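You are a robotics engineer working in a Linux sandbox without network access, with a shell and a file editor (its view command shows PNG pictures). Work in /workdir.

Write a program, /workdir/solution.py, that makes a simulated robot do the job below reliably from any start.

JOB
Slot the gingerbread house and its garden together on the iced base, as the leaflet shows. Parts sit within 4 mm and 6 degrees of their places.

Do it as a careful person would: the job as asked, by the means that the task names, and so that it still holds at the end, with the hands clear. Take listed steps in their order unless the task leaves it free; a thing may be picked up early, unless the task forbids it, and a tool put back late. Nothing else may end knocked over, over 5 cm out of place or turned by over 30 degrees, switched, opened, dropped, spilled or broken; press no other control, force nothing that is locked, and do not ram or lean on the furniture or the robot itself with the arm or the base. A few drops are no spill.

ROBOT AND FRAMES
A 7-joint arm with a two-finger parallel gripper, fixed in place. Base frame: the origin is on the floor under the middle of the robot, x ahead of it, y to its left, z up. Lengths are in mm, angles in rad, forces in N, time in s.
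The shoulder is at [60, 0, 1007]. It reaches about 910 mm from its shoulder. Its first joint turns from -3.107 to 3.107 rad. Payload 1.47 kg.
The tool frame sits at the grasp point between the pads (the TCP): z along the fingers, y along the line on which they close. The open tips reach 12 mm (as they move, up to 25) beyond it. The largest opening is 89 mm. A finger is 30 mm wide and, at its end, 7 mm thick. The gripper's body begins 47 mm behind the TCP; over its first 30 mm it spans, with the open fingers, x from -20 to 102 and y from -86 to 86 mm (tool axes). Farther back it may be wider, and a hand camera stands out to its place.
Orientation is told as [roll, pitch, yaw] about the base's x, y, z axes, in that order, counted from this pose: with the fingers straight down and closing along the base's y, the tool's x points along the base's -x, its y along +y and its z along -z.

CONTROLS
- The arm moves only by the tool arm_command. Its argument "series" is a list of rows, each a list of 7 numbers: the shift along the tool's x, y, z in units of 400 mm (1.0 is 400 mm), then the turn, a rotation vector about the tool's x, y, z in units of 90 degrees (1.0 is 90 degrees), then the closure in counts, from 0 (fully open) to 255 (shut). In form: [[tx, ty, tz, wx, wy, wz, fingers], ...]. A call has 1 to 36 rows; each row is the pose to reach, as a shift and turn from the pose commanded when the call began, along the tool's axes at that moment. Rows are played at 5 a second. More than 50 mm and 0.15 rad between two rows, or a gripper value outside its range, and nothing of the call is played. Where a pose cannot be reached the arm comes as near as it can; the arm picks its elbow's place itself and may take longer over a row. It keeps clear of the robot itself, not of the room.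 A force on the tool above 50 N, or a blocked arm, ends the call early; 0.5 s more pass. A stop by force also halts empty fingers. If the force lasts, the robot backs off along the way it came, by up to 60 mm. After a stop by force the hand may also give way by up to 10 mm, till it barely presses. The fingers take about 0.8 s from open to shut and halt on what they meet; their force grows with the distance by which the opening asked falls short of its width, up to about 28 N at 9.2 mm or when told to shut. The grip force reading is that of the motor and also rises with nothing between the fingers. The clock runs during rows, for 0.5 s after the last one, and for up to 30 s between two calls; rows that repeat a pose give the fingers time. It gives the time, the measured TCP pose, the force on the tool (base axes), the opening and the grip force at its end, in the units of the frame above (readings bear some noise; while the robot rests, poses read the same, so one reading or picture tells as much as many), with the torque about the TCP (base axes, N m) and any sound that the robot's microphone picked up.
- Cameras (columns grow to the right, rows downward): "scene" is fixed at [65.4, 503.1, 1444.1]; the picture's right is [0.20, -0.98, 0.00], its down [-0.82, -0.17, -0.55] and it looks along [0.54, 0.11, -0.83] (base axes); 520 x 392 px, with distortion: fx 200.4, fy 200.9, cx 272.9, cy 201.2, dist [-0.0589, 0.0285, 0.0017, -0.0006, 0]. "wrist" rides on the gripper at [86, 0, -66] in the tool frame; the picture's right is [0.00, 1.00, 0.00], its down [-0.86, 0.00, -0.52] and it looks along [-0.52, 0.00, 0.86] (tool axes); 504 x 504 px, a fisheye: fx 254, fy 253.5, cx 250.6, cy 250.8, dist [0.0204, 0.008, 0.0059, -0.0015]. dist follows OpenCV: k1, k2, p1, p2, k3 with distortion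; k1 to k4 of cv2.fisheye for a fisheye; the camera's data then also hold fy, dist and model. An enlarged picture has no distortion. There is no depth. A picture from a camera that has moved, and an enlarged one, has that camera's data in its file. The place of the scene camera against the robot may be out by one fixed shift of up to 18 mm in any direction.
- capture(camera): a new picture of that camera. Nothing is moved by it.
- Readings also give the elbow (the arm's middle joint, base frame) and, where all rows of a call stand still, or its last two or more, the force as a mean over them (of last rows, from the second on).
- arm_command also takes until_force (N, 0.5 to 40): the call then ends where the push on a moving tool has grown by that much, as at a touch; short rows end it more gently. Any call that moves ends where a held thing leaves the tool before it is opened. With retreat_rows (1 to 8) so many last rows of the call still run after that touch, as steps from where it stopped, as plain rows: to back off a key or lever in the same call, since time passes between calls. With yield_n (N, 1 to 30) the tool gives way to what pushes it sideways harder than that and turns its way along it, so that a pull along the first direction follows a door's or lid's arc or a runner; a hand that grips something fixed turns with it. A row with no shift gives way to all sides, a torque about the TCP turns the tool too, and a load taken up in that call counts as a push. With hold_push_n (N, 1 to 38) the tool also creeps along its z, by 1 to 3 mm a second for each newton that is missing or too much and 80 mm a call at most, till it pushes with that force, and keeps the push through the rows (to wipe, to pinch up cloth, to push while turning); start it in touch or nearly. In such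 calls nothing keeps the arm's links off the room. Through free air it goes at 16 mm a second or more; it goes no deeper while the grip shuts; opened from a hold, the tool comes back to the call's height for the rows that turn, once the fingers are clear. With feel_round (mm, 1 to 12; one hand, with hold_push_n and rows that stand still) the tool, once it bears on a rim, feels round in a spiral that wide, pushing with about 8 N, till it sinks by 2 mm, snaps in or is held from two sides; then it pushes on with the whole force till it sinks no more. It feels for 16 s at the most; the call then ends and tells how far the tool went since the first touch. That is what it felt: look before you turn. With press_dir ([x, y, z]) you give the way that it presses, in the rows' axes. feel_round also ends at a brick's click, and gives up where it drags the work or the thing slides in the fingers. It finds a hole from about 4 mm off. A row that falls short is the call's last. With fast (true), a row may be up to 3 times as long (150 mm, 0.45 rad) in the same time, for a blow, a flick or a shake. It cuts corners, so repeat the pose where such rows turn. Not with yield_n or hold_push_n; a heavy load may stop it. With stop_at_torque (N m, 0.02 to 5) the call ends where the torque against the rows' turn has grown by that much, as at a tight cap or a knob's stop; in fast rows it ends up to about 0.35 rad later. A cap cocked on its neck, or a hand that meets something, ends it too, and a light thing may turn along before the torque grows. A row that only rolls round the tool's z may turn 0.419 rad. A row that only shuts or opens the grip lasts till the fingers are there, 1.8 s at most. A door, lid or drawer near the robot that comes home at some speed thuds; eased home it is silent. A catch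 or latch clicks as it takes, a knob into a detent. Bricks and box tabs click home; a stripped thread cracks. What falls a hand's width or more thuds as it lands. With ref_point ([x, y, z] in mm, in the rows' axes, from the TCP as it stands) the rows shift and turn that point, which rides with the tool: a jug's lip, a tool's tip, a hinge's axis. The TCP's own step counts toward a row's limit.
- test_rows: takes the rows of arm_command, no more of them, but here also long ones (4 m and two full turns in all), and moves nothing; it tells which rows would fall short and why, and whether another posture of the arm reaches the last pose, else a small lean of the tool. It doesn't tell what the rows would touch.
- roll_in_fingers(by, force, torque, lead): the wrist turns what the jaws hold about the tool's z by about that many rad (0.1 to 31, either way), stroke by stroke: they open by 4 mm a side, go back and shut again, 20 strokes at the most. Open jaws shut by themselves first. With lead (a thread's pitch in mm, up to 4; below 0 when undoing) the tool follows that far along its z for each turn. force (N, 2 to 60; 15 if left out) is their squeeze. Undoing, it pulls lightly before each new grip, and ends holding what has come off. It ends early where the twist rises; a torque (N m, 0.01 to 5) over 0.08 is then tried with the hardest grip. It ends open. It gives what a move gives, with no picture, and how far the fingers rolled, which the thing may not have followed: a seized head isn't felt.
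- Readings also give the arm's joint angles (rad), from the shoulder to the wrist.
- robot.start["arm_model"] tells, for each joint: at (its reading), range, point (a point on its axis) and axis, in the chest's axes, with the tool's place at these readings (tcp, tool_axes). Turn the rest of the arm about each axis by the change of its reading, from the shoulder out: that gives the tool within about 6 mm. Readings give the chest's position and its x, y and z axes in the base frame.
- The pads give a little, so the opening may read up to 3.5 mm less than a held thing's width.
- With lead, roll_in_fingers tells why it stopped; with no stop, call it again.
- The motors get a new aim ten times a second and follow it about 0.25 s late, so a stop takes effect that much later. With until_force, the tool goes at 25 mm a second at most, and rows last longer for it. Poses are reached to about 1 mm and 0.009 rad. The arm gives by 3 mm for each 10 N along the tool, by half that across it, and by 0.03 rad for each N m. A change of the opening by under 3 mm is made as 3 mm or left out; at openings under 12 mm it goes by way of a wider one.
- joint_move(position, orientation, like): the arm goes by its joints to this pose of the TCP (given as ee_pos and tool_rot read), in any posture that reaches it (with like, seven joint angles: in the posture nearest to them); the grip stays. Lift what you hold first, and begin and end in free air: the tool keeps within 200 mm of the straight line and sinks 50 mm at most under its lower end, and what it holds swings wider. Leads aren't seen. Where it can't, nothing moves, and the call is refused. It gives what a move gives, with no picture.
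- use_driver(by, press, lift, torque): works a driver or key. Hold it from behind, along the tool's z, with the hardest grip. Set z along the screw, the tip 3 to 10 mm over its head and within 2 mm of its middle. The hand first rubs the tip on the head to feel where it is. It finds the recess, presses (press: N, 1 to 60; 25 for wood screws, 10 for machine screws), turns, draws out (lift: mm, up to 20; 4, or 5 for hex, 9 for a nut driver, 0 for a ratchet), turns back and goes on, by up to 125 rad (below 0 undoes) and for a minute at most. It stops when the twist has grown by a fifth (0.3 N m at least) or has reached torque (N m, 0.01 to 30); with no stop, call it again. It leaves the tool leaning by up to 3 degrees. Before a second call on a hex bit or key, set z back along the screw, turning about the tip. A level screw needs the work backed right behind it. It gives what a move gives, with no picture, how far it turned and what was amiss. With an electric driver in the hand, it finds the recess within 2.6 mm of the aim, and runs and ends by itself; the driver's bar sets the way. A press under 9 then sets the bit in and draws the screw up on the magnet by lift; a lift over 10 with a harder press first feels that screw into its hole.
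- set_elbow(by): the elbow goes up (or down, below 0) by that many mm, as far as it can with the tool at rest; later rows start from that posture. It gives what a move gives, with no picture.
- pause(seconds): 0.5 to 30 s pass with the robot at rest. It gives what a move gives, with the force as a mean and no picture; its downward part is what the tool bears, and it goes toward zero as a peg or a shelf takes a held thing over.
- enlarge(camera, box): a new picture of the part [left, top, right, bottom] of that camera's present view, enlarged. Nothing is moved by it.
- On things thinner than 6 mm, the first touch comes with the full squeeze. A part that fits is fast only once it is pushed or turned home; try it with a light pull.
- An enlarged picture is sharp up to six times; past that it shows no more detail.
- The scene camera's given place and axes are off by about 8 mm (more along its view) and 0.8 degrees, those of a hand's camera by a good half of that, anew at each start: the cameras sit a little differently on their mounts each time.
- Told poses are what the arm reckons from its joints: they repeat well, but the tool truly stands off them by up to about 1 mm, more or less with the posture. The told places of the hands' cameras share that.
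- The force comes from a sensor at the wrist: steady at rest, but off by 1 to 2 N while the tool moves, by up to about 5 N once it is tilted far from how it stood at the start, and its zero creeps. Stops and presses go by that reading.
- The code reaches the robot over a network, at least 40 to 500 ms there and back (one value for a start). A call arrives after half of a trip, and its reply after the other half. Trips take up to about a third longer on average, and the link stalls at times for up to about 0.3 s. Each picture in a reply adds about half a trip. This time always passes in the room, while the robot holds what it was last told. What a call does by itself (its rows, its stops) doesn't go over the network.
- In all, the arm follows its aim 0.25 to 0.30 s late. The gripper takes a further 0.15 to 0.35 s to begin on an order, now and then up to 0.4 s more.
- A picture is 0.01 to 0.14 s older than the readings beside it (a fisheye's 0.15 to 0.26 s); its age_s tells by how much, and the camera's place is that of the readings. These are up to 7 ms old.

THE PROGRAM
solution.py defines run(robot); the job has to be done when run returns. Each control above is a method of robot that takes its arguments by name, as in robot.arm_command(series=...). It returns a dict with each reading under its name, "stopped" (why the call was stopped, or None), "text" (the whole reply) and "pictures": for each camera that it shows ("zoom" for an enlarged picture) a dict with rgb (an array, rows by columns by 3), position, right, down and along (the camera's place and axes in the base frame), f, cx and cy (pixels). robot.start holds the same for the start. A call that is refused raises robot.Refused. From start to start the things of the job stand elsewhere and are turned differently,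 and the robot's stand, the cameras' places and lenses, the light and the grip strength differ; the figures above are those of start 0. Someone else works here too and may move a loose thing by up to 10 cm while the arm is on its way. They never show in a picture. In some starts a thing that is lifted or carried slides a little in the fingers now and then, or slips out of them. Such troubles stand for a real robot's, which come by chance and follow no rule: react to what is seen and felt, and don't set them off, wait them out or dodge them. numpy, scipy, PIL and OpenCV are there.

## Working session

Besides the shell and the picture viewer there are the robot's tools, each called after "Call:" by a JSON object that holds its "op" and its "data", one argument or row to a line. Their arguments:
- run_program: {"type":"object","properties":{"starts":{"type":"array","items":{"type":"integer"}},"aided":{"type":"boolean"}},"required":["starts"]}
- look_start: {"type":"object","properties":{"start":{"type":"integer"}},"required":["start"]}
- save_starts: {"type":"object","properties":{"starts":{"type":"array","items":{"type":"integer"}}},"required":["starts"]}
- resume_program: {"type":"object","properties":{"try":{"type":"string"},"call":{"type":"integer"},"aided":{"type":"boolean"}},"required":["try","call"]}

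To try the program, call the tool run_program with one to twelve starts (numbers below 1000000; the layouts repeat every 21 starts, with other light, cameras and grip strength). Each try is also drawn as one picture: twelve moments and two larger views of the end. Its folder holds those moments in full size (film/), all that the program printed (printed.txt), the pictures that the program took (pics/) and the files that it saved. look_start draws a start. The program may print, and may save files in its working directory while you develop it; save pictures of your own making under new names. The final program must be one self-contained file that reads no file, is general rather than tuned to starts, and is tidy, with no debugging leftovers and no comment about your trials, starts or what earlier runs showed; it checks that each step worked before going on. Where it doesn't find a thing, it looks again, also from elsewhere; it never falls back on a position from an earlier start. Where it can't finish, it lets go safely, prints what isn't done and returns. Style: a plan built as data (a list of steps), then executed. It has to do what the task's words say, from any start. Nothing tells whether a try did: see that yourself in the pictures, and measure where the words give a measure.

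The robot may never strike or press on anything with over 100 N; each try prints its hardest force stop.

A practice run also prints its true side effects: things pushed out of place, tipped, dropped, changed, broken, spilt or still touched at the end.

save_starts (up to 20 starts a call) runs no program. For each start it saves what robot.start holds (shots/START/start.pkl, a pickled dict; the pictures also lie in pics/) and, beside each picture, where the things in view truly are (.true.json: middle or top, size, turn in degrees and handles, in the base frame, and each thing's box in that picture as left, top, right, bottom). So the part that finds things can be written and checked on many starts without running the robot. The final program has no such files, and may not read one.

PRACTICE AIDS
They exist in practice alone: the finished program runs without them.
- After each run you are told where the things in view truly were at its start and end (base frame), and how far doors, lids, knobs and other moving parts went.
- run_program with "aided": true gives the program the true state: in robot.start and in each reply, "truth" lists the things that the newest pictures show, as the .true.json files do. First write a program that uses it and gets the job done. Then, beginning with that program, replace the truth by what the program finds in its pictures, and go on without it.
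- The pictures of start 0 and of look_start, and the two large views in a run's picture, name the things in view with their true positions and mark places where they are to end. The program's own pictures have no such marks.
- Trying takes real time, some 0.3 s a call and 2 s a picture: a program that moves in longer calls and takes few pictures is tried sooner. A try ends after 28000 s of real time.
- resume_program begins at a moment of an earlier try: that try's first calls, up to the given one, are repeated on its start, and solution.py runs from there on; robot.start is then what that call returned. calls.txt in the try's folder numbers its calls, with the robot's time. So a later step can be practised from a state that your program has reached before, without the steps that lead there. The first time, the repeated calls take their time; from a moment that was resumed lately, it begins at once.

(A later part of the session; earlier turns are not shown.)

```bash
cd /workdir && ls -la . src dev && cat build.sh && wc -l src/*.py && cat runs/010_start7/printed.txt | head -80
```

```text
.:
total 96
drwxr-xr-x  9 agent agent  4096 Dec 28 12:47 .
drwxr-xr-x 22 root  root   4096 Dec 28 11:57 ..
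-rwxr-xr-x  1 agent agent   101 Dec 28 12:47 build.sh
drwxr-xr-x  2 agent agent  4096 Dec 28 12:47 dev
-rw-r--r--  1 agent agent   619 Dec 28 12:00 mont.py
drwxr-xr-x  2 agent agent  4096 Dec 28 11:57 pics
drwxr-xr-x 11 agent agent  4096 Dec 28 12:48 runs
drwxr-xr-x 13 agent agent  4096 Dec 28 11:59 shots
-rw-r--r--  1 agent agent 53181 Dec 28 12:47 solution.py
drwxr-xr-x  2 agent agent  4096 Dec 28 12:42 src
drwxr-xr-x  3 agent agent  4096 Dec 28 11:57 start0
drwxr-xr-x  2 agent agent  4096 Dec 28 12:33 v

dev:
total 108
drwxr-xr-x 2 agent agent 4096 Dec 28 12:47 .
drwxr-xr-x 9 agent agent 4096 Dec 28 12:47 ..
-rw-r--r-- 1 agent agent 2437 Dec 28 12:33 S.py
-rw-r--r-- 1 agent agent 3792 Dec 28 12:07 ba0.py
-rw-r--r-- 1 agent agent  172 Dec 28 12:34 ed.py
-rw-r--r-- 1 agent agent 2433 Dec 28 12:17 kin.py
-rw-r--r-- 1 agent agent  671 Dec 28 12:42 lay.py
-rw-r--r-- 1 agent agent 4233 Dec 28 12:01 lib0.py
-rw-r--r-- 1 agent agent  742 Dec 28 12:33 t1.py
-rw-r--r-- 1 agent agent 1666 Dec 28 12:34 t2.py
-rw-r--r-- 1 agent agent 2457 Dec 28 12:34 t3.py
-rw-r--r-- 1 agent agent 2432 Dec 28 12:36 t4.py
-rw-r--r-- 1 agent agent 1311 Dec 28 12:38 t5.py
-rw-r--r-- 1 agent agent 1922 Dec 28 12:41 t6.py
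-rw-r--r-- 1 agent agent  849 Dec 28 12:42 t7.py
-rw-r--r-- 1 agent agent  857 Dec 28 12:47 t8.py
-rw-r--r-- 1 agent agent 1843 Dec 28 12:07 util.py
-rw-r--r-- 1 agent agent 1300 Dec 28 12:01 x1.py
-rw-r--r-- 1 agent agent 1263 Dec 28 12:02 x2.py
-rw-r--r-- 1 agent agent 1694 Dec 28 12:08 x3.py
-rw-r--r-- 1 agent agent  412 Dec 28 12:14 x4.py
-rw-r--r-- 1 agent agent 1440 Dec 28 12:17 x5.py
-rw-r--r-- 1 agent agent  871 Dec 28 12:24 x6.py
-rw-r--r-- 1 agent agent 1796 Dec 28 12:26 x7.py
-rw-r--r-- 1 agent agent 1317 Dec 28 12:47 x8.py
-rw-r--r-- 1 agent agent 1439 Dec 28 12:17 xh.py

src:
total 76
drwxr-xr-x 2 agent agent 4096 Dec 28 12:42 .
drwxr-xr-x 9 agent agent 4096 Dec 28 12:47 ..
-rw-r--r-- 1 agent agent 2900 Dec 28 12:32 00_head.py
-rw-r--r-- 1 agent agent 8870 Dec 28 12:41 10_solids.py
-rw-r--r-- 1 agent agent 5232 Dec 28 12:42 20_shapes.py
-rw-r--r-- 1 agent agent 5317 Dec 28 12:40 30_views.py
-rw-r--r-- 1 agent agent 7329 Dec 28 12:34 40_fit.py
-rw-r--r-- 1 agent agent 5280 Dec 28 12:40 45_search.py
-rw-r--r-- 1 agent agent 8144 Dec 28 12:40 50_arm.py
-rw-r--r-- 1 agent agent 3670 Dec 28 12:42 60_plan.py
-rw-r--r-- 1 agent agent 5122 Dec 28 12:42 65_grips.py
#!/bin/bash
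# build.sh [extra files appended]
cat /workdir/src/[0-9]*.py "$@" > /workdir/solution.py
  112 src/00_head.py
  174 src/10_solids.py
  103 src/20_shapes.py
  120 src/30_views.py
  126 src/40_fit.py
   87 src/45_search.py
  163 src/50_arm.py
   67 src/60_plan.py
  102 src/65_grips.py
 1054 total
jump True [ 1.32  0.06  0.1   1.68 -0.01  1.41  1.78] [ 1.4   0.06  0.01  1.68 -0.    1.41  1.78] 7.4
go True 0 [ 1.4   0.13  0.01  2.02 -0.    0.99  1.78] [ 1.41  0.13 -0.    2.02  0.    0.99  1.78] (np.float64(0.8865647056808348), np.float64(0.0054534853028511176)) 1.5
rack True [  -0.36 -278.1     9.9 ] [-0.7, -4.3, 2.7] None [0.001, 0.002, 2.779]
rack True [  -0.38 -268.57    9.6 ] [-2.6, -4.8, 2.9] None [0.007, 0.002, 2.773]
rack True [  -0.2  -255.65   10.  ] [-1.4, -4.2, 0.9] None [-0.002, -0.002, 2.775]
go True 0 [ 0.76 -0.11  0.01  2.31  0.    0.95  1.47] [ 1.   -0.12 -0.23  2.31 -0.03  0.95  1.49] (np.float64(0.761116439686459), np.float64(0.003921465928126514)) 2.3000000000000007
base True [  -0.05 -127.19   10.5 ] [0.0, 0.2, 0.0] None [-0.007, 0.0, 2.447]
base False [  -0.21 -121.71    9.2 ] [0.3, 0.1, 0.0] stopped in row 6: the force on the tool changed by as much as was asked; the commanded pose now lies on the row's line, as far along as the tool got [0.01, -0.004, 2.447]
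{'stopped': None, 'text': 'every row is in reach', 'every row is in reach': '', 'truth': [{'name': 'iced house base', 'centre': [449.0, 397.0, 750.0], 'size': [280.0, 230.0, 21.0], 'yaw': -40.0, 'tilt': 0, 'foot_top_z': [740.0, 761.0]}, {'name': 'gingerbread side wall', 'centre': [168.0, 745.0, 780.0], 'size': [112.0, 6.0, 62.0], 'yaw': -21.0, 'tilt': 0, 'foot_top_z': [749.0, 811.0]}, {'name': 'gingerbread gable', 'centre': [189.0, 801.0, 803.0], 'size': [120.0, 6.0, 108.0], 'yaw': -21.0, 'tilt': 0, 'foot_top_z': [749.0, 857.0]}, {'name': 'dark tree half', 'centre': [115.0, 701.0, 782.0], 'size': [54.0, 6.0, 66.0], 'yaw': -21.0, 'tilt': 0, 'foot_top_z': [749.0, 815.0]}, {'name': 'light tree half', 'centre': [240.0, 653.0, 787.0], 'size': [54.0, 6.0, 76.0], 'yaw': -21.0, 'tilt': 0, 'foot_top_z': [749.0, 825.0]}, {'name': 'gingerbread fence', 'centre': [125.0, 633.0, 767.0], 'size': [70.0, 6.0, 36.0], 'yaw': -21.0, 'tilt': 0, 'foot_top_z': [749.0, 785.0]}, {'name': 'gingerbread roof panel', 'centre': [694.0, 230.0, 772.0], 'size': [90.0, 124.0, 24.0], 'yaw': -48.0, 'tilt': 0, 'foot_top_z': [760.0, 784.0]}, {'name': 'candy cane', 'centre': [595.0, 170.0, 782.0], 'size': [28.0, 8.0, 66.0], 'yaw': -48.0, 'tilt': 2, 'foot_top_z': [748.0, 816.0]}, {'name': 'gingerbread side wall', 'centre': [291.0, 698.0, 780.0], 'size': [112.0, 6.0, 62.0], 'yaw': -21.0, 'tilt': 0, 'foot_top_z': [749.0, 811.0]}, {'name': 'gingerbread gable', 'centre': [312.0, 754.0, 803.0], 'size': [120.0, 6.0, 108.0], 'yaw': -21.0, 'tilt': 0, 'foot_top_z': [749.0, 857.0]}, {'name': 'dark tree half', 'centre': [176.0, 677.0, 782.0], 'size': [54.0, 6.0, 66.0], 'yaw': -21.0, 'tilt': 0, 'foot_top_z': [749.0, 815.0]}, {'name': 'light tree half', 'centre': [302.0, 630.0, 787.0], 'size': [54.0, 6.0, 76.0], 'yaw': -21.0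, 'tilt': 0, 'foot_top_z': [749.0, 825.0]}, {'name': 'gingerbread fence', 'centre': [249.0, 586.0, 767.0], 'size': [70.0, 6.0, 36.0], 'yaw': -21.0, 'tilt': 0, 'foot_top_z': [749.0, 785.0]}, {'name': 'gingerbread roof panel', 'centre': [780.0, 134.0, 772.0], 'size': [90.0, 124.0, 24.0], 'yaw': -48.0, 'tilt': 0, 'foot_top_z': [760.0, 784.0]}, {'name': 'candy cane', 'centre': [635.0, 126.0, 782.0], 'size': [28.0, 8.0, 66.0], 'yaw': -48.0, 'tilt': 2, 'foot_top_z': [748.0, 816.0]}, {'name': 'chocolate door', 'centre': [168.0, 558.0, 773.0], 'size': [30.0, 6.0, 49.0], 'yaw': -21.0, 'tilt': 0, 'foot_top_z': [749.0, 798.0]}], 'pictures': {}}
```

```bash
cd /workdir && cat src/00_head.py src/10_solids.py src/20_shapes.py
```

```text
"""Builds the gingerbread house and its garden on the iced base, in the leaflet's order.

Every thing is known by its shape. It is found by its colours, and its pose is then measured by
fitting its outline to the pictures. Lengths are in mm, angles in rad, poses are 4 x 4 matrices.
"""

from collections import namedtuple
from functools import lru_cache
from itertools import product

import cv2
import numpy as np
from scipy.ndimage import gaussian_filter1d, uniform_filter1d
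from scipy.spatial.transform import Rotation

X, Y, Z = np.eye(3)
DEG = np.pi / 180


# ---------------------------------------------------------------------------------------------
# Poses
# ---------------------------------------------------------------------------------------------

def unit(v):
    v = np.asarray(v, float)
    return v / (np.linalg.norm(v, axis=-1, keepdims=True) + 1e-12)


def pose(rotation=np.eye(3), position=(0, 0, 0)):
    T = np.eye(4)
    T[:3, :3], T[:3, 3] = rotation, position
    return T


def shift(x=0.0, y=0.0, z=0.0):
    return pose(position=(x, y, z))


def turn(axis, angle):
    return pose(Rotation.from_rotvec(np.multiply(axis, angle)).as_matrix())


def spot(x, y, z=0.0, yaw=0.0):
    return shift(x, y, z) @ turn(Z, yaw)


def inverse(T):
    return pose(T[:3, :3].T, -T[:3, :3].T @ T[:3, 3])


def twist(step):
    """The pose given by a shift and a rotation vector."""
    return pose(Rotation.from_rotvec(step[3:]).as_matrix(), step[:3])


def between(A, B):
    """The shift and the rotation vector from A to B, in A's axes."""
    T = inverse(A) @ B
    return np.r_[T[:3, 3], Rotation.from_matrix(T[:3, :3]).as_rotvec()]


def apart(A, B):
    """The distance and the angle between two poses."""
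    step = between(A, B)
    return np.linalg.norm(step[:3]), np.linalg.norm(step[3:])


def carry(T, points):
    return np.asarray(points, float) @ T[:3, :3].T + T[:3, 3]


def bearing(v):
    return np.arctan2(v[1], v[0])


def wrap(angle):
    return (angle + np.pi) % (2 * np.pi) - np.pi


def ramp(value, low, high):
    return np.clip((value - low) / (high - low), 0, 1)


class Frame:
    """A pose that rides on another one."""

    def __init__(self, local, parent=None):
        self.local, self.parent = local, parent

    @property
    def pose(self):
        return self.local if self.parent is None else self.parent.pose @ self.local

    @property
    def position(self):
        return self.pose[:3, 3]

    def put(self, T, parent=None):
        self.local, self.parent = (T if parent is None else inverse(parent.pose) @ T), parent

    def rides_on(self, frame):
        return self is frame or (self.parent is not None and self.parent.rides_on(frame))


class Body(Frame):
    """A thing of known shape."""

    def __init__(self, name, shape, local, parent=None):
        super().__init__(local, parent)
        self.name, self.shape = name, shape


# ---------------------------------------------------------------------------------------------
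# Solids
# ---------------------------------------------------------------------------------------------

Edges = namedtuple("Edges", "points tangents left right colours")


class Region:
    """The signed distance to a flat outline with holes."""

    def __init__(self, outline, holes=()):
        outline = np.array(outline, float)
        self.cell = max(0.2, np.ptp(outline, axis=0).max() / 700)
        self.low, self.high = outline.min(0) - 20, outline.max(0) + 20
        mask = np.zeros(np.ceil((self.high - self.low) / self.cell).astype(int)[::-1] + 1, np.uint8)
        for fill, loop in [(1, outline)] + [(0, hole) for hole in holes]:
            corners = np.round((np.array(loop) - self.low) / self.cell * 16).astype(np.int32)
            cv2.fillPoly(mask, [corners], fill, shift=4)
        outside, inside = (cv2.distanceTransform(m, cv2.DIST_L2, 0) for m in (1 - mask, mask))
        self.field = (outside - inside) * self.cell

    def distance(self, u, v):
        near_u, near_v = np.clip(u, self.low[0], self.high[0]), np.clip(v, self.low[1], self.high[1])
        column = ((near_u - self.low[0]) / self.cell + 0.5).astype(int)
        row = ((near_v - self.low[1]) / self.cell + 0.5).astype(int)
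        return self.field[row, column] + np.hypot(u - near_u, v - near_v)


def loft_edges(rings, colours, spacing, caps=None):
    """Points along the edges of the skin over a stack of rings, with the normals on both sides."""
    onward = np.roll(rings, -1, 1)
    faces = unit(np.cross(onward[:-1] - rings[1:], onward[1:] - rings[:-1]))
    if caps is None:
        caps = unit([-np.cross(rings[0], onward[0]).sum(0), np.cross(rings[-1], onward[-1]).sum(0)])
    bands = np.concatenate([np.broadcast_to(caps[0], faces[:1].shape), faces,
                            np.broadcast_to(caps[1], faces[:1].shape)])
    colours = np.broadcast_to(colours, len(rings))[:, None].repeat(rings.shape[1], 1)
    around, along = (rings, onward, bands[:-1], bands[1:]), (rings[:-1], rings[1:], np.roll(faces, 1, 1), faces)
    start, end, left, right = (np.r_[a.reshape(-1, 3), b.reshape(-1, 3)] for a, b in zip(around, along))
    colours = np.r_[colours.ravel(), colours[:-1].ravel()]
    counts = np.ceil(np.linalg.norm(end - start, axis=1) / spacing).astype(int)
    edge = np.repeat(np.arange(len(counts)), counts)
    share = (np.arange(len(edge)) - (np.cumsum(counts) - counts)[edge] + 0.5) / counts[edge]
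    points = start[edge] + share[:, None] * (end - start)[edge]
    return Edges(points, unit(end - start)[edge], left[edge], right[edge], colours[edge])


def joined(edge_sets):
    return Edges(*(np.concatenate(field) for field in zip(*edge_sets)))


def counterclockwise(loop):
    loop = np.array(loop, float)
    onward = np.roll(loop, -1, 0)
    return loop if (loop[:, 0] * onward[:, 1] - loop[:, 1] * onward[:, 0]).sum() > 0 else loop[::-1]


class Solid:
    """A piece of a shape: its edges, and the signed distance to it."""

    def __init__(self, colour, edges, field, frame, low, high):
        self.colour, self.field, self.frame, self.back = colour, field, frame, inverse(frame)
        self.low, self.high = np.array(low, float), np.array(high, float)
        self.corners = carry(frame, list(product(*zip(low, high))))
        self.edges = Edges(carry(frame, edges.points), *(v @ frame[:3, :3].T for v in edges[1:4]), edges.colours)

    def distance(self, points, cap):
        points = carry(self.back, points)
        near = ((points > self.low - cap) & (points < self.high + cap)).all(-1)
        distance = np.full(near.shape, float(cap))
        distance[near] = np.minimum(self.field(points[near]), cap)
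        return distance

    def hit(self, origin, rays, margin):
        """How far each ray goes till it comes within the margin of the solid."""
        origin, rays = carry(self.back, origin), rays @ self.frame[:3, :3] + 1e-9
        a, b = (self.low - margin - origin) / rays, (self.high + margin - origin) / rays
        enter, leave = np.maximum(np.minimum(a, b).max(1), 0), np.maximum(a, b).min(1)
        depth, through = np.full(len(rays), np.inf), np.flatnonzero(leave > enter)
        if len(through):
            steps = np.linspace(enter[through], leave[through], 40, axis=1)
            inside = self.field(origin + steps[..., None] * rays[through, None]) < margin
            depth[through] = np.where(inside, steps, np.inf).min(1)
        return depth


def prism(colour, outline, bottom, top, holes=(), frame=np.eye(4), spacing=1.5, rims_only=False):
    """An outline drawn out along z. With rims_only it is known by the rims of its top face alone."""
    region = Region(outline, holes)

    def field(p):
        across, along = region.distance(p[..., 0], p[..., 1]), np.maximum(bottom - p[..., 2], p[..., 2] - top)
        return np.hypot(np.maximum(across, 0), np.maximum(along, 0)) + np.minimum(np.maximum(across, along), 0)

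    loops = [counterclockwise(outline)] + [counterclockwise(hole)[::-1] for hole in holes]
    rings = [np.array([np.c_[loop, np.full(len(loop), z)] for z in (bottom, top)]) for loop in loops]
    edges = joined(loft_edges(ring, colour, spacing, (-Z, Z)) for ring in rings)
    if rims_only:
        edges = Edges(*(column[edges.right[:, 2] > 0.9] for column in edges))
        edges = edges._replace(left=0.01 * edges.left - Z)
    return Solid(colour, edges, field, frame, [*loops[0].min(0), bottom], [*loops[0].max(0), top])


def lathe(colour, profile, frame=np.eye(4), sides=24, spacing=2.0):
    """The solid swept by a profile of (radius, height), listed from the bottom up."""
    region = Region(mirrored(profile))
    rings = np.array([np.c_[circle(r, count=sides), np.full(sides, z)] for r, z in profile])
    return Solid(colour, loft_edges(rings, colour, spacing),
                 lambda p: region.distance(np.hypot(p[..., 0], p[..., 1]), p[..., 2]),
                 frame, rings.min((0, 1)), rings.max((0, 1)))


def circle(radius, x=0.0, y=0.0, count=24, first=0.0, last=None):
    angles = np.linspace(0, 2 * np.pi, count, endpoint=False) if last is None else np.linspace(first, last, count)
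    return np.c_[x + radius * np.cos(angles), y + radius * np.sin(angles)]


def rectangle(length, width, x=0.0, y=0.0, corner=0.0):
    return np.concatenate([
        circle(corner, x + sx * (length / 2 - corner), y + sy * (width / 2 - corner),
               5 if corner else 1, k * np.pi / 2, (k + 1) * np.pi / 2)
        for k, (sx, sy) in enumerate([(1, 1), (-1, 1), (-1, -1), (1, -1)])])


def mirrored(half):
    """The whole outline from its right half, listed from the bottom up."""
    half = np.array(half, float)
    return np.r_[half, half[half[:, 0] > 0][::-1] * (-1, 1)]


class Shape:
    """A union of solids."""

    def __init__(self, *solids):
        self.solids = solids
        self.low = np.min([solid.corners.min(0) for solid in solids], 0)
        self.high = np.max([solid.corners.max(0) for solid in solids], 0)
        self.centre, self.radius = (self.low + self.high) / 2, np.linalg.norm(self.high - self.low) / 2
        edges = joined(solid.edges for solid in solids)
        on_skin = np.abs(self.distance(edges.points)) < 0.7
        self.edges = Edges(*(field[on_skin] for field in edges))
        _, sparse = np.unique(np.round(self.edges.points / 3), axis=0, return_index=True)
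        self.points = self.edges.points[sparse]

    def distance(self, points, cap=3.0):
        """The signed distance of the points, told up to the cap."""
        near = ((points > self.low - cap) & (points < self.high + cap)).all(-1)
        distance = np.full(near.shape, float(cap))
        if near.any():
            distance[near] = np.min([solid.distance(points[near], cap) for solid in self.solids], 0)
        return distance


def carry_many(poses, points):
    return points @ poses[:, :3, :3].transpose(0, 2, 1) + poses[:, None, :3, 3]


def clearance(shape, poses, bodies, cap):
    """The least distance from the bodies of a shape at each of the poses, told up to the cap."""
    poses = np.reshape(poses, (-1, 4, 4))
    least = np.full(len(poses), float(cap))
    for body in bodies:
        there = inverse(body.pose) @ poses
        back = np.linalg.inv(there)
        near = least > -1
        for one, other, placed in ((shape, body.shape, there), (body.shape, shape, back)):
            corners = carry_many(placed, np.array(list(product(*zip(one.low, one.high)))))
            near &= ((corners.min(1) < other.high + cap) & (corners.max(1) > other.low - cap)).all(1)
        for one, other, placed in ((shape, body.shape, there), (body.shape, shape, back)):
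            if near.any():
                least[near] = np.minimum(least[near], other.distance(carry_many(placed[near], one.points), cap).min(1))
    return least


# ---------------------------------------------------------------------------------------------
# The kit, and the hand
# ---------------------------------------------------------------------------------------------

BROWN, CHOCOLATE, DARK_GREEN, LIGHT_GREEN, RED, WHITE, MINT, ORANGE, INK, PLAIN = range(10)

THICK = 6.0
PLAY = 1.2
BOARD = 20.0
DEPTH = 11.0
SLOPE = np.arctan(0.8)
UPRIGHT = turn(X, np.pi / 2)
SIDEWAYS = pose(np.c_[Y, Z, X])


def plate(colour, half):
    """A flat part that stands on the origin, along x."""
    return Shape(prism(colour, mirrored(half), -THICK / 2, THICK / 2, frame=UPRIGHT))


def slot(length, x, y):
    return rectangle(length + 1.6, THICK + PLAY, x, y)


def slot_across(length, x, y):
    return rectangle(THICK + PLAY, length + 1.6, x, y)


def iced_base():
    holes = [slot(30, 0, -12), circle(12.25, -112, 70), slot(120, 0, 0), slot(120, 0, 80)]
    for side in (-1, 1):
        holes += [slot_across(112, 45 * side, 40), slot(70, 78 * side, -94), circle(4.5, 34 * side, -58),
                  slot(30, 102 * side, -35), slot_across(30, 102 * side, -35)]
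    return Shape(prism(WHITE, rectangle(268, 218, corner=15), -DEPTH, 0, holes, spacing=2, rims_only=True),
                 prism(PLAIN, rectangle(280, 230), -BOARD, -DEPTH, spacing=5),
                 *(prism(BROWN, circle(8, 0, -32 - 21 * k), 0, 0.8) for k in range(4)))


def candy_cane():
    path = np.r_[np.linspace((0, 0), (0, 53), 14), circle(9, 9, 53, 8, np.pi, 0)[1:], [(18, 49)]]
    stripes = []
    for k, (start, end) in enumerate(zip(path, path[1:])):
        frame = shift(start[0], 0, start[1]) @ turn(Y, np.arctan2(*(end - start)))
        stripes.append(lathe(RED if k % 2 else WHITE, [(4, 0), (4, np.linalg.norm(end - start))], frame, 16, 1.1))
    return Shape(*stripes)


def sugar_snowman():
    return Shape(
        lathe(WHITE, [(11.5, 0), (11.5, 10), (14, 12.5), (15, 16.5), (14.2, 21.5), (12, 26), (9.5, 29)]),
        lathe(RED, [(10.2, 29), (10.8, 30.5), (10.2, 32)]),
        lathe(WHITE, [(9, 32), (10.6, 35), (11, 38), (10.4, 41.5), (8.5, 45)]),
        lathe(CHOCOLATE, [(11.7, 45), (11.7, 47)]),
        lathe(CHOCOLATE, [(7, 47), (7, 57)]),
        lathe(ORANGE, [(1.3, 10), (1.3, 15)], shift(z=38) @ UPRIGHT, 12, 0.7))


TREE = [(15, 0), (15, 12), (27, 12), (16.7, 31), (22.7, 31), (12.3, 49), (17.4, 49)]
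WALL = plate(BROWN, [(56, 0), (56, 62), (45, 62), (43.6, 59), (43.6, 31), (36.4, 31), (36.4, 59), (35, 62)])
GABLE = plate(BROWN, [(40, 0), (41.4, 3), (41.4, 32), (48.6, 32), (48.6, 3), (50, 0), (60, 0), (60, 60), (41, 75.2),
                      (45, 80.2), (45.3, 83.2), (37.2, 89.7), (34.2, 88.8), (30.1, 83.9), (0, 108)])
DOOR = plate(CHOCOLATE, np.r_[[(15, 0)], circle(15, 0, 34, 5, 0, np.pi / 2).round(6)])
FENCE = plate(BROWN, [(35, 0), (35, 29.6), (28, 36.4), (21, 29.5), (14, 36.4), (7, 29.5), (0, 36.4)])
DARK_TREE = plate(DARK_GREEN, TREE + [(6.7, 66), (5, 66), (3.6, 63), (3.6, 33)])
LIGHT_TREE = plate(LIGHT_GREEN, [(3.6, 34.6), (3.6, 3), (5, 0)] + TREE + [(0, 76)])
ROOF = Shape(prism(BROWN, rectangle(90, 124), 0, THICK, [rectangle(16, 8, 0, y) for y in (-40, 40)]),
             lathe(RED, [(9, 6), (9, 16), (7.5, 20.5), (4.5, 23), (0.5, 24)]))
CHIMNEY = Shape(prism(BROWN, mirrored([(0, 12), (14.6, 0.3), (15, 1), (15, 38)]), -13, 13, frame=UPRIGHT),
                prism(WHITE, rectangle(31.6, 27.6, corner=1.5), 38, 40.5))
CANE = candy_cane()
SNOWMAN = sugar_snowman()
BASE = iced_base()
RACK = Shape(prism(WHITE, rectangle(272, 300, 0, -115, 12), -BOARD, 0, spacing=3, rims_only=True))
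TRAY = Shape(prism(MINT, rectangle(271, 300, 0, -68, 12), -BOARD, 0, spacing=3, rims_only=True))
LEANING = turn(X, 60 * DEG)
LEAFLET = Shape(prism(PLAIN, rectangle(430, 305, 0, 150), -4, 4, frame=LEANING, spacing=4),
                prism(PLAIN, rectangle(430, 150, 0, 75), 0, 3, spacing=8))
TABLE = Shape(prism(PLAIN, rectangle(3000, 3000), -40, 0, spacing=3000))


def fingertip(opening):
    return np.interp(opening, [22, 47, 70, 89], [25, 23.5, 19, 12])


@lru_cache(maxsize=None)
def hand(opening):
    """The gripper, the hand camera and the wrist, in the tool frame."""
    pad, tip = opening / 2, fingertip(opening)
    knuckle = np.interp(opening, [0, 22, 47, 89], [53, 62, 73, 86])
    solids = [prism(PLAIN, mirrored([(22, -45), (26, -52), (38, -110), (38, -165)]), -54, 54, frame=UPRIGHT, spacing=3),
              prism(PLAIN, rectangle(24, 30, -47), -125, -82, spacing=3),
              lathe(PLAIN, [(46, -300), (46, -165)], spacing=6)]
    for side in (-1, 1):
        links = [(pad + 1, tip - 40), (pad + 16, tip - 38), (pad + 22, tip - 44), (knuckle - 6, tip - 62),
                 (knuckle, tip - 68), (knuckle, tip - 80), (pad + 1, tip - 80)]
        solids += [prism(PLAIN, rectangle(30, 7, 0, side * (pad + 3.5)), tip - 40, tip, spacing=3),
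                   prism(PLAIN, rectangle(20, 7, 0, side * (pad + 10.5)), tip - 45, tip - 8, spacing=3),
                   prism(PLAIN, np.multiply(links, (side, 1)), -18, 18, frame=SIDEWAYS, spacing=3)]
    camera = prism(PLAIN, [(30, -135), (30, -100), (74, -66), (100, -62), (111, -75), (111, -110)], -18, 18,
                   frame=UPRIGHT, spacing=3)
    return Shape(*solids), Shape(*solids, camera)
```

```bash
cd /workdir && cat src/30_views.py src/40_fit.py src/45_search.py
```

```text
# ---------------------------------------------------------------------------------------------
# Pictures
# ---------------------------------------------------------------------------------------------

def likeness(colour, pixels):
    """How much white-balanced pixels, with white near 1, look like one of the kit's colours."""
    top, bottom = pixels.max(-1), pixels.min(-1)
    red, green, blue = np.moveaxis(pixels, -1, 0)
    hue = np.arctan2(np.sqrt(3) * (green - blue), 2 * red - green - blue) / DEG
    strength = (top - bottom) / (top + 0.05)

    def tinted(low, high, least, soft=5):
        return ramp(hue, low - soft, low) * ramp(-hue, -high - soft, -high) * ramp(strength, 0.6 * least, least)

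    if colour == BROWN:
        return tinted(13, 36, 0.33)
    if colour == ORANGE:
        return tinted(20, 45, 0.5)
    if colour == RED:
        return tinted(-14, 6, 0.4)
    if colour == LIGHT_GREEN:
        return tinted(72, 108, 0.35, 8)
    if colour == DARK_GREEN:
        return tinted(120, 160, 0.45, 8)
    if colour == MINT:
        return tinted(115, 165, 0.13, 12) * ramp(-strength, -0.55, -0.42) * ramp(top, 0.2, 0.35)
    if colour == CHOCOLATE:
        return ramp(-top, -0.5, -0.35)
    return ramp(-strength, -0.2, -0.1) * ramp(top, 0.35, 0.55)


class Camera(Frame):
    """Where a camera sits, and the gains that take out its colour cast."""

    def __init__(self, local):
        super().__init__(local)
        self.gains = np.ones(3)


def told_pose(picture):
    axes = np.c_[picture["right"], picture["down"], picture["along"]]
    return pose(Rotation.from_matrix(axes).as_matrix(), picture["position"])


class View:
    """A picture, with the camera that took it, what carried that camera, and the hand as it was."""

    def __init__(self, picture, camera, carrier, hand_body):
        self.picture, self.camera, self.carrier, self.hand = picture, camera, carrier, hand_body
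        self.height, self.width = picture["rgb"].shape[:2]
        self.focus = np.array([picture["f"], picture.get("fy", picture["f"])])
        self.middle = np.array([picture["cx"], picture["cy"]])
        self.balance()

    def balance(self):
        pixels = self.picture["rgb"] * self.camera.gains
        self.pixels = (pixels / max(np.percentile(pixels.min(-1), 85), 110)).astype(np.float32)

    @property
    def pose(self):
        return self.carrier.pose @ self.camera.local

    def project(self, points):
        x, y, z = np.moveaxis(carry(inverse(self.pose), points), -1, 0)
        model, k = self.picture.get("model"), self.picture.get("dist")
        if model == "fisheye":
            radius = np.hypot(x, y) + 1e-9
            angle = np.arctan2(radius, z)
            bent = angle * np.polyval([k[3], k[2], k[1], k[0], 1], np.minimum(angle, 1.5) ** 2) / radius
            a, b = x * bent, y * bent
        else:
            a, b = x / np.maximum(z, 1e-3), y / np.maximum(z, 1e-3)
        if model == "radial":
            square = np.minimum(a * a + b * b, 9)
            bent = np.maximum(np.polyval([k[4], k[1], k[0], 1], square), 0.8)
            a, b = (a * bent + 2 * k[2] * a * b + k[3] * (square + 2 * a * a),
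                    b * bent + 2 * k[3] * a * b + k[2] * (square + 2 * b * b))
        return np.stack([a, b], -1) * self.focus + self.middle

    def shows(self, places, border=2.0):
        inside = ((places > border) & (places < np.array([self.width, self.height]) - 1 - border)).all(-1)
        if self.picture.get("model") == "fisheye":
            inside &= np.linalg.norm(places - self.middle, axis=-1) < 275
        return inside

    def sample(self, places, image=None):
        places = np.clip(places, -10, 1000).astype(np.float32)
        return cv2.remap(self.pixels if image is None else image, places[..., 0], places[..., 1],
                         cv2.INTER_LINEAR, borderMode=cv2.BORDER_REPLICATE)

    def cover(self, bodies, margin=0.0):
        """The pixels that the bodies may cover."""
        mask = np.zeros((self.height, self.width), np.uint8)
        eye = inverse(self.pose)
        for body in bodies:
            for solid in body.shape.solids:
                points = carry(body.pose, solid.edges.points)
                seen = carry(eye, points)
                points = points[unit(seen)[:, 2] > 0.15]
                if len(points) > 2:
                    hull = cv2.convexHull(np.clip(self.project(points), -5000, 5000).astype(np.int32))
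                    width = np.clip(2 * margin * self.focus[0] / np.linalg.norm(seen, axis=1).mean(), 1, 80)
                    cv2.fillConvexPoly(mask, hull, 1)
                    cv2.polylines(mask, [hull], True, 1, int(width))
        return mask

    def trace(self, points, bodies):
        """How far the rays to the points go, and the colour of what they meet."""
        origin = self.pose[:3, 3]
        rays = unit(points - origin)
        depth, colour = np.full(len(rays), np.inf), np.full(len(rays), -1)
        for body in list(bodies) + [self.hand]:
            T = body.pose
            for solid in body.shape.solids:
                hit = solid.hit(carry(inverse(T), origin), rays @ T[:3, :3], 1.5 if body is self.hand else 0)
                colour[hit < depth] = solid.colour
                depth = np.minimum(depth, hit)
        return depth, colour


# ---------------------------------------------------------------------------------------------
# Measuring poses by fitting outlines to pictures
# ---------------------------------------------------------------------------------------------

def freedom(shifts, degrees):
    """How far a frame may be off, along and about its own axes."""
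    return np.r_[np.broadcast_to(shifts, 3), np.broadcast_to(degrees, 3) * DEG] + 1e-6


class Outline:
    """The part of a body's outline that a view should show, and where the picture has it."""

    def __init__(self, view, body, scenery):
        self.view, self.body = view, body
        T, edges, eye = body.pose, body.shape.edges, view.pose[:3, 3]
        rays = unit(edges.points - carry(inverse(T), eye))
        left, right = (edges.left * rays).sum(1), (edges.right * rays).sum(1)
        across = np.cross(edges.tangents, rays)
        keep = (left * right < 0) & (np.linalg.norm(across, axis=1) > 0.25) & (edges.colours != PLAIN)
        keep &= view.shows(view.project(carry(T, edges.points)), 6)
        outward = unit(across * np.sign((across * (edges.left + edges.right)).sum(1))[:, None])[keep]
        points, colours = edges.points[keep], edges.colours[keep]
        distance = np.linalg.norm(carry(T, points) - eye, axis=1)
        depth, behind = view.trace(carry(T, points + 0.8 * outward), scenery)
        clear = (depth > distance - 1) & ((behind != colours) | (colours == WHITE))
        clear &= (behind != PLAIN) | (colours != CHOCOLATE)
        depth, _ = view.trace(carry(T, points - 0.8 * outward), [b for b in scenery if b is not body])
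        clear &= depth > distance - 1
        self.points, self.outward, self.colours = points[clear], outward[clear], colours[clear]
        self.tangents = edges.tangents[keep][clear]
        self.places = self.normals = self.scales = self.weights = None

    def search(self, reach):
        """Looks for each edge point in the picture, up to reach mm to either side."""
        view, T = self.view, self.body.pose
        places = view.project(carry(T, self.points))
        along = unit(view.project(carry(T, self.points + 0.1 * self.tangents)) - places)
        normals = along[:, ::-1] * (1, -1)
        scales = ((view.project(carry(T, self.points + 0.1 * self.outward)) - places) * normals).sum(1) / 0.1
        normals, scales = normals * np.sign(scales)[:, None], np.abs(scales)
        span = np.clip(reach * scales, 1.5, 70)
        offsets = np.arange(-np.ceil(span.max()) - 6, np.ceil(span.max()) + 6.1, 0.5)
        line = places[:, None] + offsets[:, None] * normals[:, None]
        profile = sum(view.sample(line + k * along[:, None]) for k in (-1, 0, 1)) / 3
        slope = np.linalg.norm(gaussian_filter1d(profile, 1.6, axis=1, order=1), axis=2)
        like = np.zeros(slope.shape)
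        for colour in np.unique(self.colours):
            like[self.colours == colour] = likeness(colour, profile[self.colours == colour])
        brightness = profile.min(2)
        inner = np.where((offsets < 0) & (offsets > -span[:, None] - 6), brightness, 0).max(1, keepdims=True)
        like *= np.where(self.colours[:, None] == WHITE, ramp(brightness / (inner + 0.01), 0.65, 0.85), 1)
        like = uniform_filter1d(like, 4, axis=1)
        peak = (slope >= np.roll(slope, 1, 1)) & (slope > np.roll(slope, -1, 1))
        score = peak * ramp(slope, 0.008, 0.05) * np.roll(like, 5, 1) * (1 - np.roll(like, -6, 1))
        score *= (np.abs(offsets) <= span[:, None]) * view.shows(line, 3)
        best = np.argmax(score * (1 - 0.6 * (offsets / span[:, None]) ** 2), 1).clip(1, len(offsets) - 2)
        rows = np.arange(len(best))
        before, at, after = (slope[rows, best + k] for k in (-1, 0, 1))
        found = offsets[best] + 0.25 * np.clip((before - after) / (before - 2 * at + after - 1e-9), -1, 1)
        self.places, self.normals, self.scales = places + found[:, None] * normals, normals, scales + 1e-6
        self.weights = ramp(score[rows, best], 0.08, 0.5)

    def misses(self):
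        """By how many pixels each edge point misses, and how that changes as the point shifts."""
        points = carry(self.body.pose, self.points)
        places = self.view.project(points + np.r_[np.zeros((1, 3)), 0.01 * np.eye(3)][:, None])
        offsets = ((places - self.places) * self.normals).sum(2)
        return points, offsets[0], (offsets[1:] - offsets[0]).T / 0.01

    def matched(self):
        return self.weights * (np.abs(self.misses()[1]) < 0.6 + 0.45 * self.scales)


class Fit:
    """Moves the free frames till the bodies' outlines lie on the edges in the views."""

    def __init__(self, views, bodies, free, scenery, reach, priors=None):
        self.free = free
        self.priors = {frame: frame.local for frame in free} | (priors or {})
        self.outlines, self.information = [], None
        reaches = [reach * 0.55 ** k for k in range(8) if reach * 0.55 ** k > 0.8] + [0.7, 0.7]
        for k, reach in enumerate(reaches):
            if k % 2 == 0:
                outlines = [Outline(view, body, scenery) for view in views for body in bodies]
                self.outlines = [outline for outline in outlines if len(outline.points) > 3]
            for outline in self.outlines:
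                outline.search(reach)
            for tolerance in (0.6, 0.3, 0.2, 0.15):
                self.improve(reach * tolerance)

    def improve(self, tolerance):
        frames = list(self.free)
        stiffness = np.concatenate([self.free[frame] ** -2 for frame in frames])
        information = np.diag(stiffness)
        pull = stiffness * np.concatenate([between(self.priors[frame], frame.local) for frame in frames])
        for outline in self.outlines:
            points, misses, slopes = outline.misses()
            rates = np.zeros((len(points), len(frames), 6))
            for k, frame in enumerate(frames):
                view = outline.view
                sign = outline.body.rides_on(frame) - (view.carrier.rides_on(frame) or frame is view.camera)
                if sign:
                    T = view.pose if frame is view.camera else frame.pose
                    rates[:, k] = sign * np.c_[slopes @ T[:3, :3], np.cross(points - T[:3, 3], slopes) @ T[:3, :3]]
            rates = rates.reshape(len(points), -1)
            weights = outline.weights / (1 + (misses / (0.3 + tolerance * outline.scales)) ** 2) ** 2
            weights = weights / (0.7 + 0.2 * outline.scales) ** 2
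            information += rates.T @ (weights[:, None] * rates)
            pull += rates.T @ (weights * misses)
        for frame, step in zip(frames, np.linalg.solve(information, -pull).reshape(-1, 6)):
            frame.local = frame.local @ twist(step)
        self.information = information

    def support(self, body, view=None):
        """How many of the body's edge points were found in their place, and what share that is."""
        matches = [outline.matched() for outline in self.outlines
                   if outline.body is body and view in (None, outline.view)]
        matches = np.concatenate(matches + [[0]])
        return matches.sum(), matches.mean()

    def spread(self, frame):
        """How far off the frame may still be."""
        k = 6 * list(self.free).index(frame)
        return np.sqrt(np.diag(np.linalg.inv(self.information))[k:k + 6])


# ---------------------------------------------------------------------------------------------
# Finding things from afar by their colours
# ---------------------------------------------------------------------------------------------

TABLE_HEIGHT = 740.0
CELL = 4.0
MAP = np.stack(np.meshgrid(np.arange(-350, 1150, CELL), np.arange(-900, 1100, CELL), indexing="ij"), -1)


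def marks(colour, weight, points, height=0.0, frame=np.eye(4)):
    """Points of a thing, counted from the table, that should show a colour (or not, by the weight)."""
    points = np.array(points, float)
    if points.shape[1] == 2:
        points = np.c_[points, np.zeros(len(points))]
    return [(colour, weight / len(points), point) for point in carry(shift(z=height) @ frame, points)]


def both_sides(points):
    return list(points) + [(-point[0], *point[1:]) for point in points if point[0]]


BASE_BLANKS = both_sides([(0, 40), (20, 25), (20, 55), (80, 20), (80, 70), (115, 15), (65, -30), (65, -60),
                          (20, -80), (0, 97), (120, -68)]) + [(112, 70)]
BASE_MARKS = (marks(INK, 1.6, both_sides([(45, y) for y in (-8, 20, 40, 60, 88)] + [(0, 0), (25, 0), (0, 80), (25, 80)]
                                         + [(x, -94) for x in (52, 78, 104)] + [(102, -35), (92, -35), (102, -45)]
                                         + [(0, -32 - 21 * k) for k in range(4)]) + [(-112, 70)], BOARD)
              + marks(INK, -1.6, BASE_BLANKS, BOARD) + marks(WHITE, 0.3, BASE_BLANKS, BOARD))
RACK_MARKS = (marks(BROWN, 0.3, both_sides([(x, y, 60) for x in (40, 66, 92) for y in (0, -60)]), 0)
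              + marks(BROWN, 0.15, both_sides([(x, -180, 35) for x in (45, 66, 87)]))
              + marks(DARK_GREEN, 0.3, [(x + dx, -120, 35) for x in (-100, -34) for dx in (-10, 10)])
              + marks(LIGHT_GREEN, 0.3, [(x + dx, -120, 35) for x in (100, 34) for dx in (-10, 10)])
              + marks(WHITE, 0.1, both_sides([(0, -180), (60, -240), (115, -240), (120, -200)]), BOARD))
TRAY_MARKS = (marks(MINT, 0.6, both_sides([(125, y) for y in (70, 0, -80, -150, -205)] + [(0, 70), (0, 0), (60, -205)]),
                    BOARD)
              + marks(MINT, -0.6, both_sides([(150, y) for y in (60, -70, -200)] + [(90, 98), (90, -234)]), BOARD)
              + marks(MINT, -0.4, both_sides(list(product((30, 98), (-48, 0, 48)))), BOARD)
              + marks(BROWN, 0.4, both_sides(list(product((64,), (-54, -24, 24, 54)))), BOARD + THICK))
LEAFLET_BLANKS = [(-100, 65), (-95, 35), (25, 65), (55, 45), (185, 50), (185, 20), (175, 285), (-165, 248), (190, 240),
                  (125, 235), (-105, 145), (-50, 145), (30, 20)]
LEAFLET_MARKS = (marks(INK, 1.6, [(x, 287) for x in range(-185, 100, 40)]
                       + [(-78, 232), (0, 228), (83, 232), (181, 205), (-152, 145), (-78, 112), (7, 145), (88, 145),
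                          (173, 150), (-155, 55), (-30, 68), (-35, 55), (108, 62), (132, 62)], frame=LEANING)
                 + marks(INK, -1.6, LEAFLET_BLANKS, frame=LEANING) + marks(WHITE, 0.3, LEAFLET_BLANKS, frame=LEANING))


def colour_map(view, colour, height, ink_width):
    """How much each cell of a level plane shows a colour."""
    places = view.project(np.concatenate([MAP, np.full(MAP.shape[:2] + (1,), height)], -1))
    pixels = view.sample(places)
    if colour == INK:
        brightness = pixels.min(-1)
        paper = cv2.morphologyEx(brightness, cv2.MORPH_CLOSE, np.ones((int(ink_width / CELL),) * 2))
        like = (1 - brightness / (paper + 0.02)) * ramp(paper, 0.35, 0.55)
    else:
        like = likeness(colour, pixels)
    return like * view.shows(places) * (view.sample(places, view.cover([view.hand], 2)) == 0)


def vote(views, pattern, table, ink_width=24.0, blur=3.0):
    """The spot on the table where a pattern of marks fits the views best, and how well."""
    levels = {(colour, round(point[2] / 10) * 10) for colour, _, point in pattern}
    maps = {(colour, z): cv2.GaussianBlur(sum(colour_map(view, colour, table + z, ink_width) for view in views)
                                          .astype(np.float32) / len(views), None, blur / CELL) for colour, z in levels}
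    rim, best = 85, (-np.inf, None)
    maps = {level: np.pad(like, rim) for level, like in maps.items()}
    rows, columns = MAP.shape[:2]
    for yaw in np.arange(0, 360, 3) * DEG:
        score = np.zeros((rows, columns), np.float32)
        cells = np.round(carry(turn(Z, yaw), [point for _, _, point in pattern])[:, :2] / CELL).astype(int) + rim
        for (colour, weight, point), (i, j) in zip(pattern, cells):
            score += np.float32(weight) * maps[colour, round(point[2] / 10) * 10][i:i + rows, j:j + columns]
        if score.max() > best[0]:
            best = score.max(), spot(*MAP[np.unravel_index(score.argmax(), score.shape)], table, yaw)
    return best


def grey_gains(pixels):
    """The gains that make the bright, pale ones among these pixels grey."""
    pixels = pixels.reshape(-1, 3).astype(float)
    pale = pixels[(pixels.max(1) < 250) & (np.ptp(pixels, axis=1) < 0.3 * pixels.max(1))]
    if len(pale) < 20:
        return np.ones(3)
    bright = pale[pale.sum(1) >= np.percentile(pale.sum(1), 70)]
    colour = np.median(bright / bright.mean(1, keepdims=True), axis=0)
    return colour.mean() / colour
```

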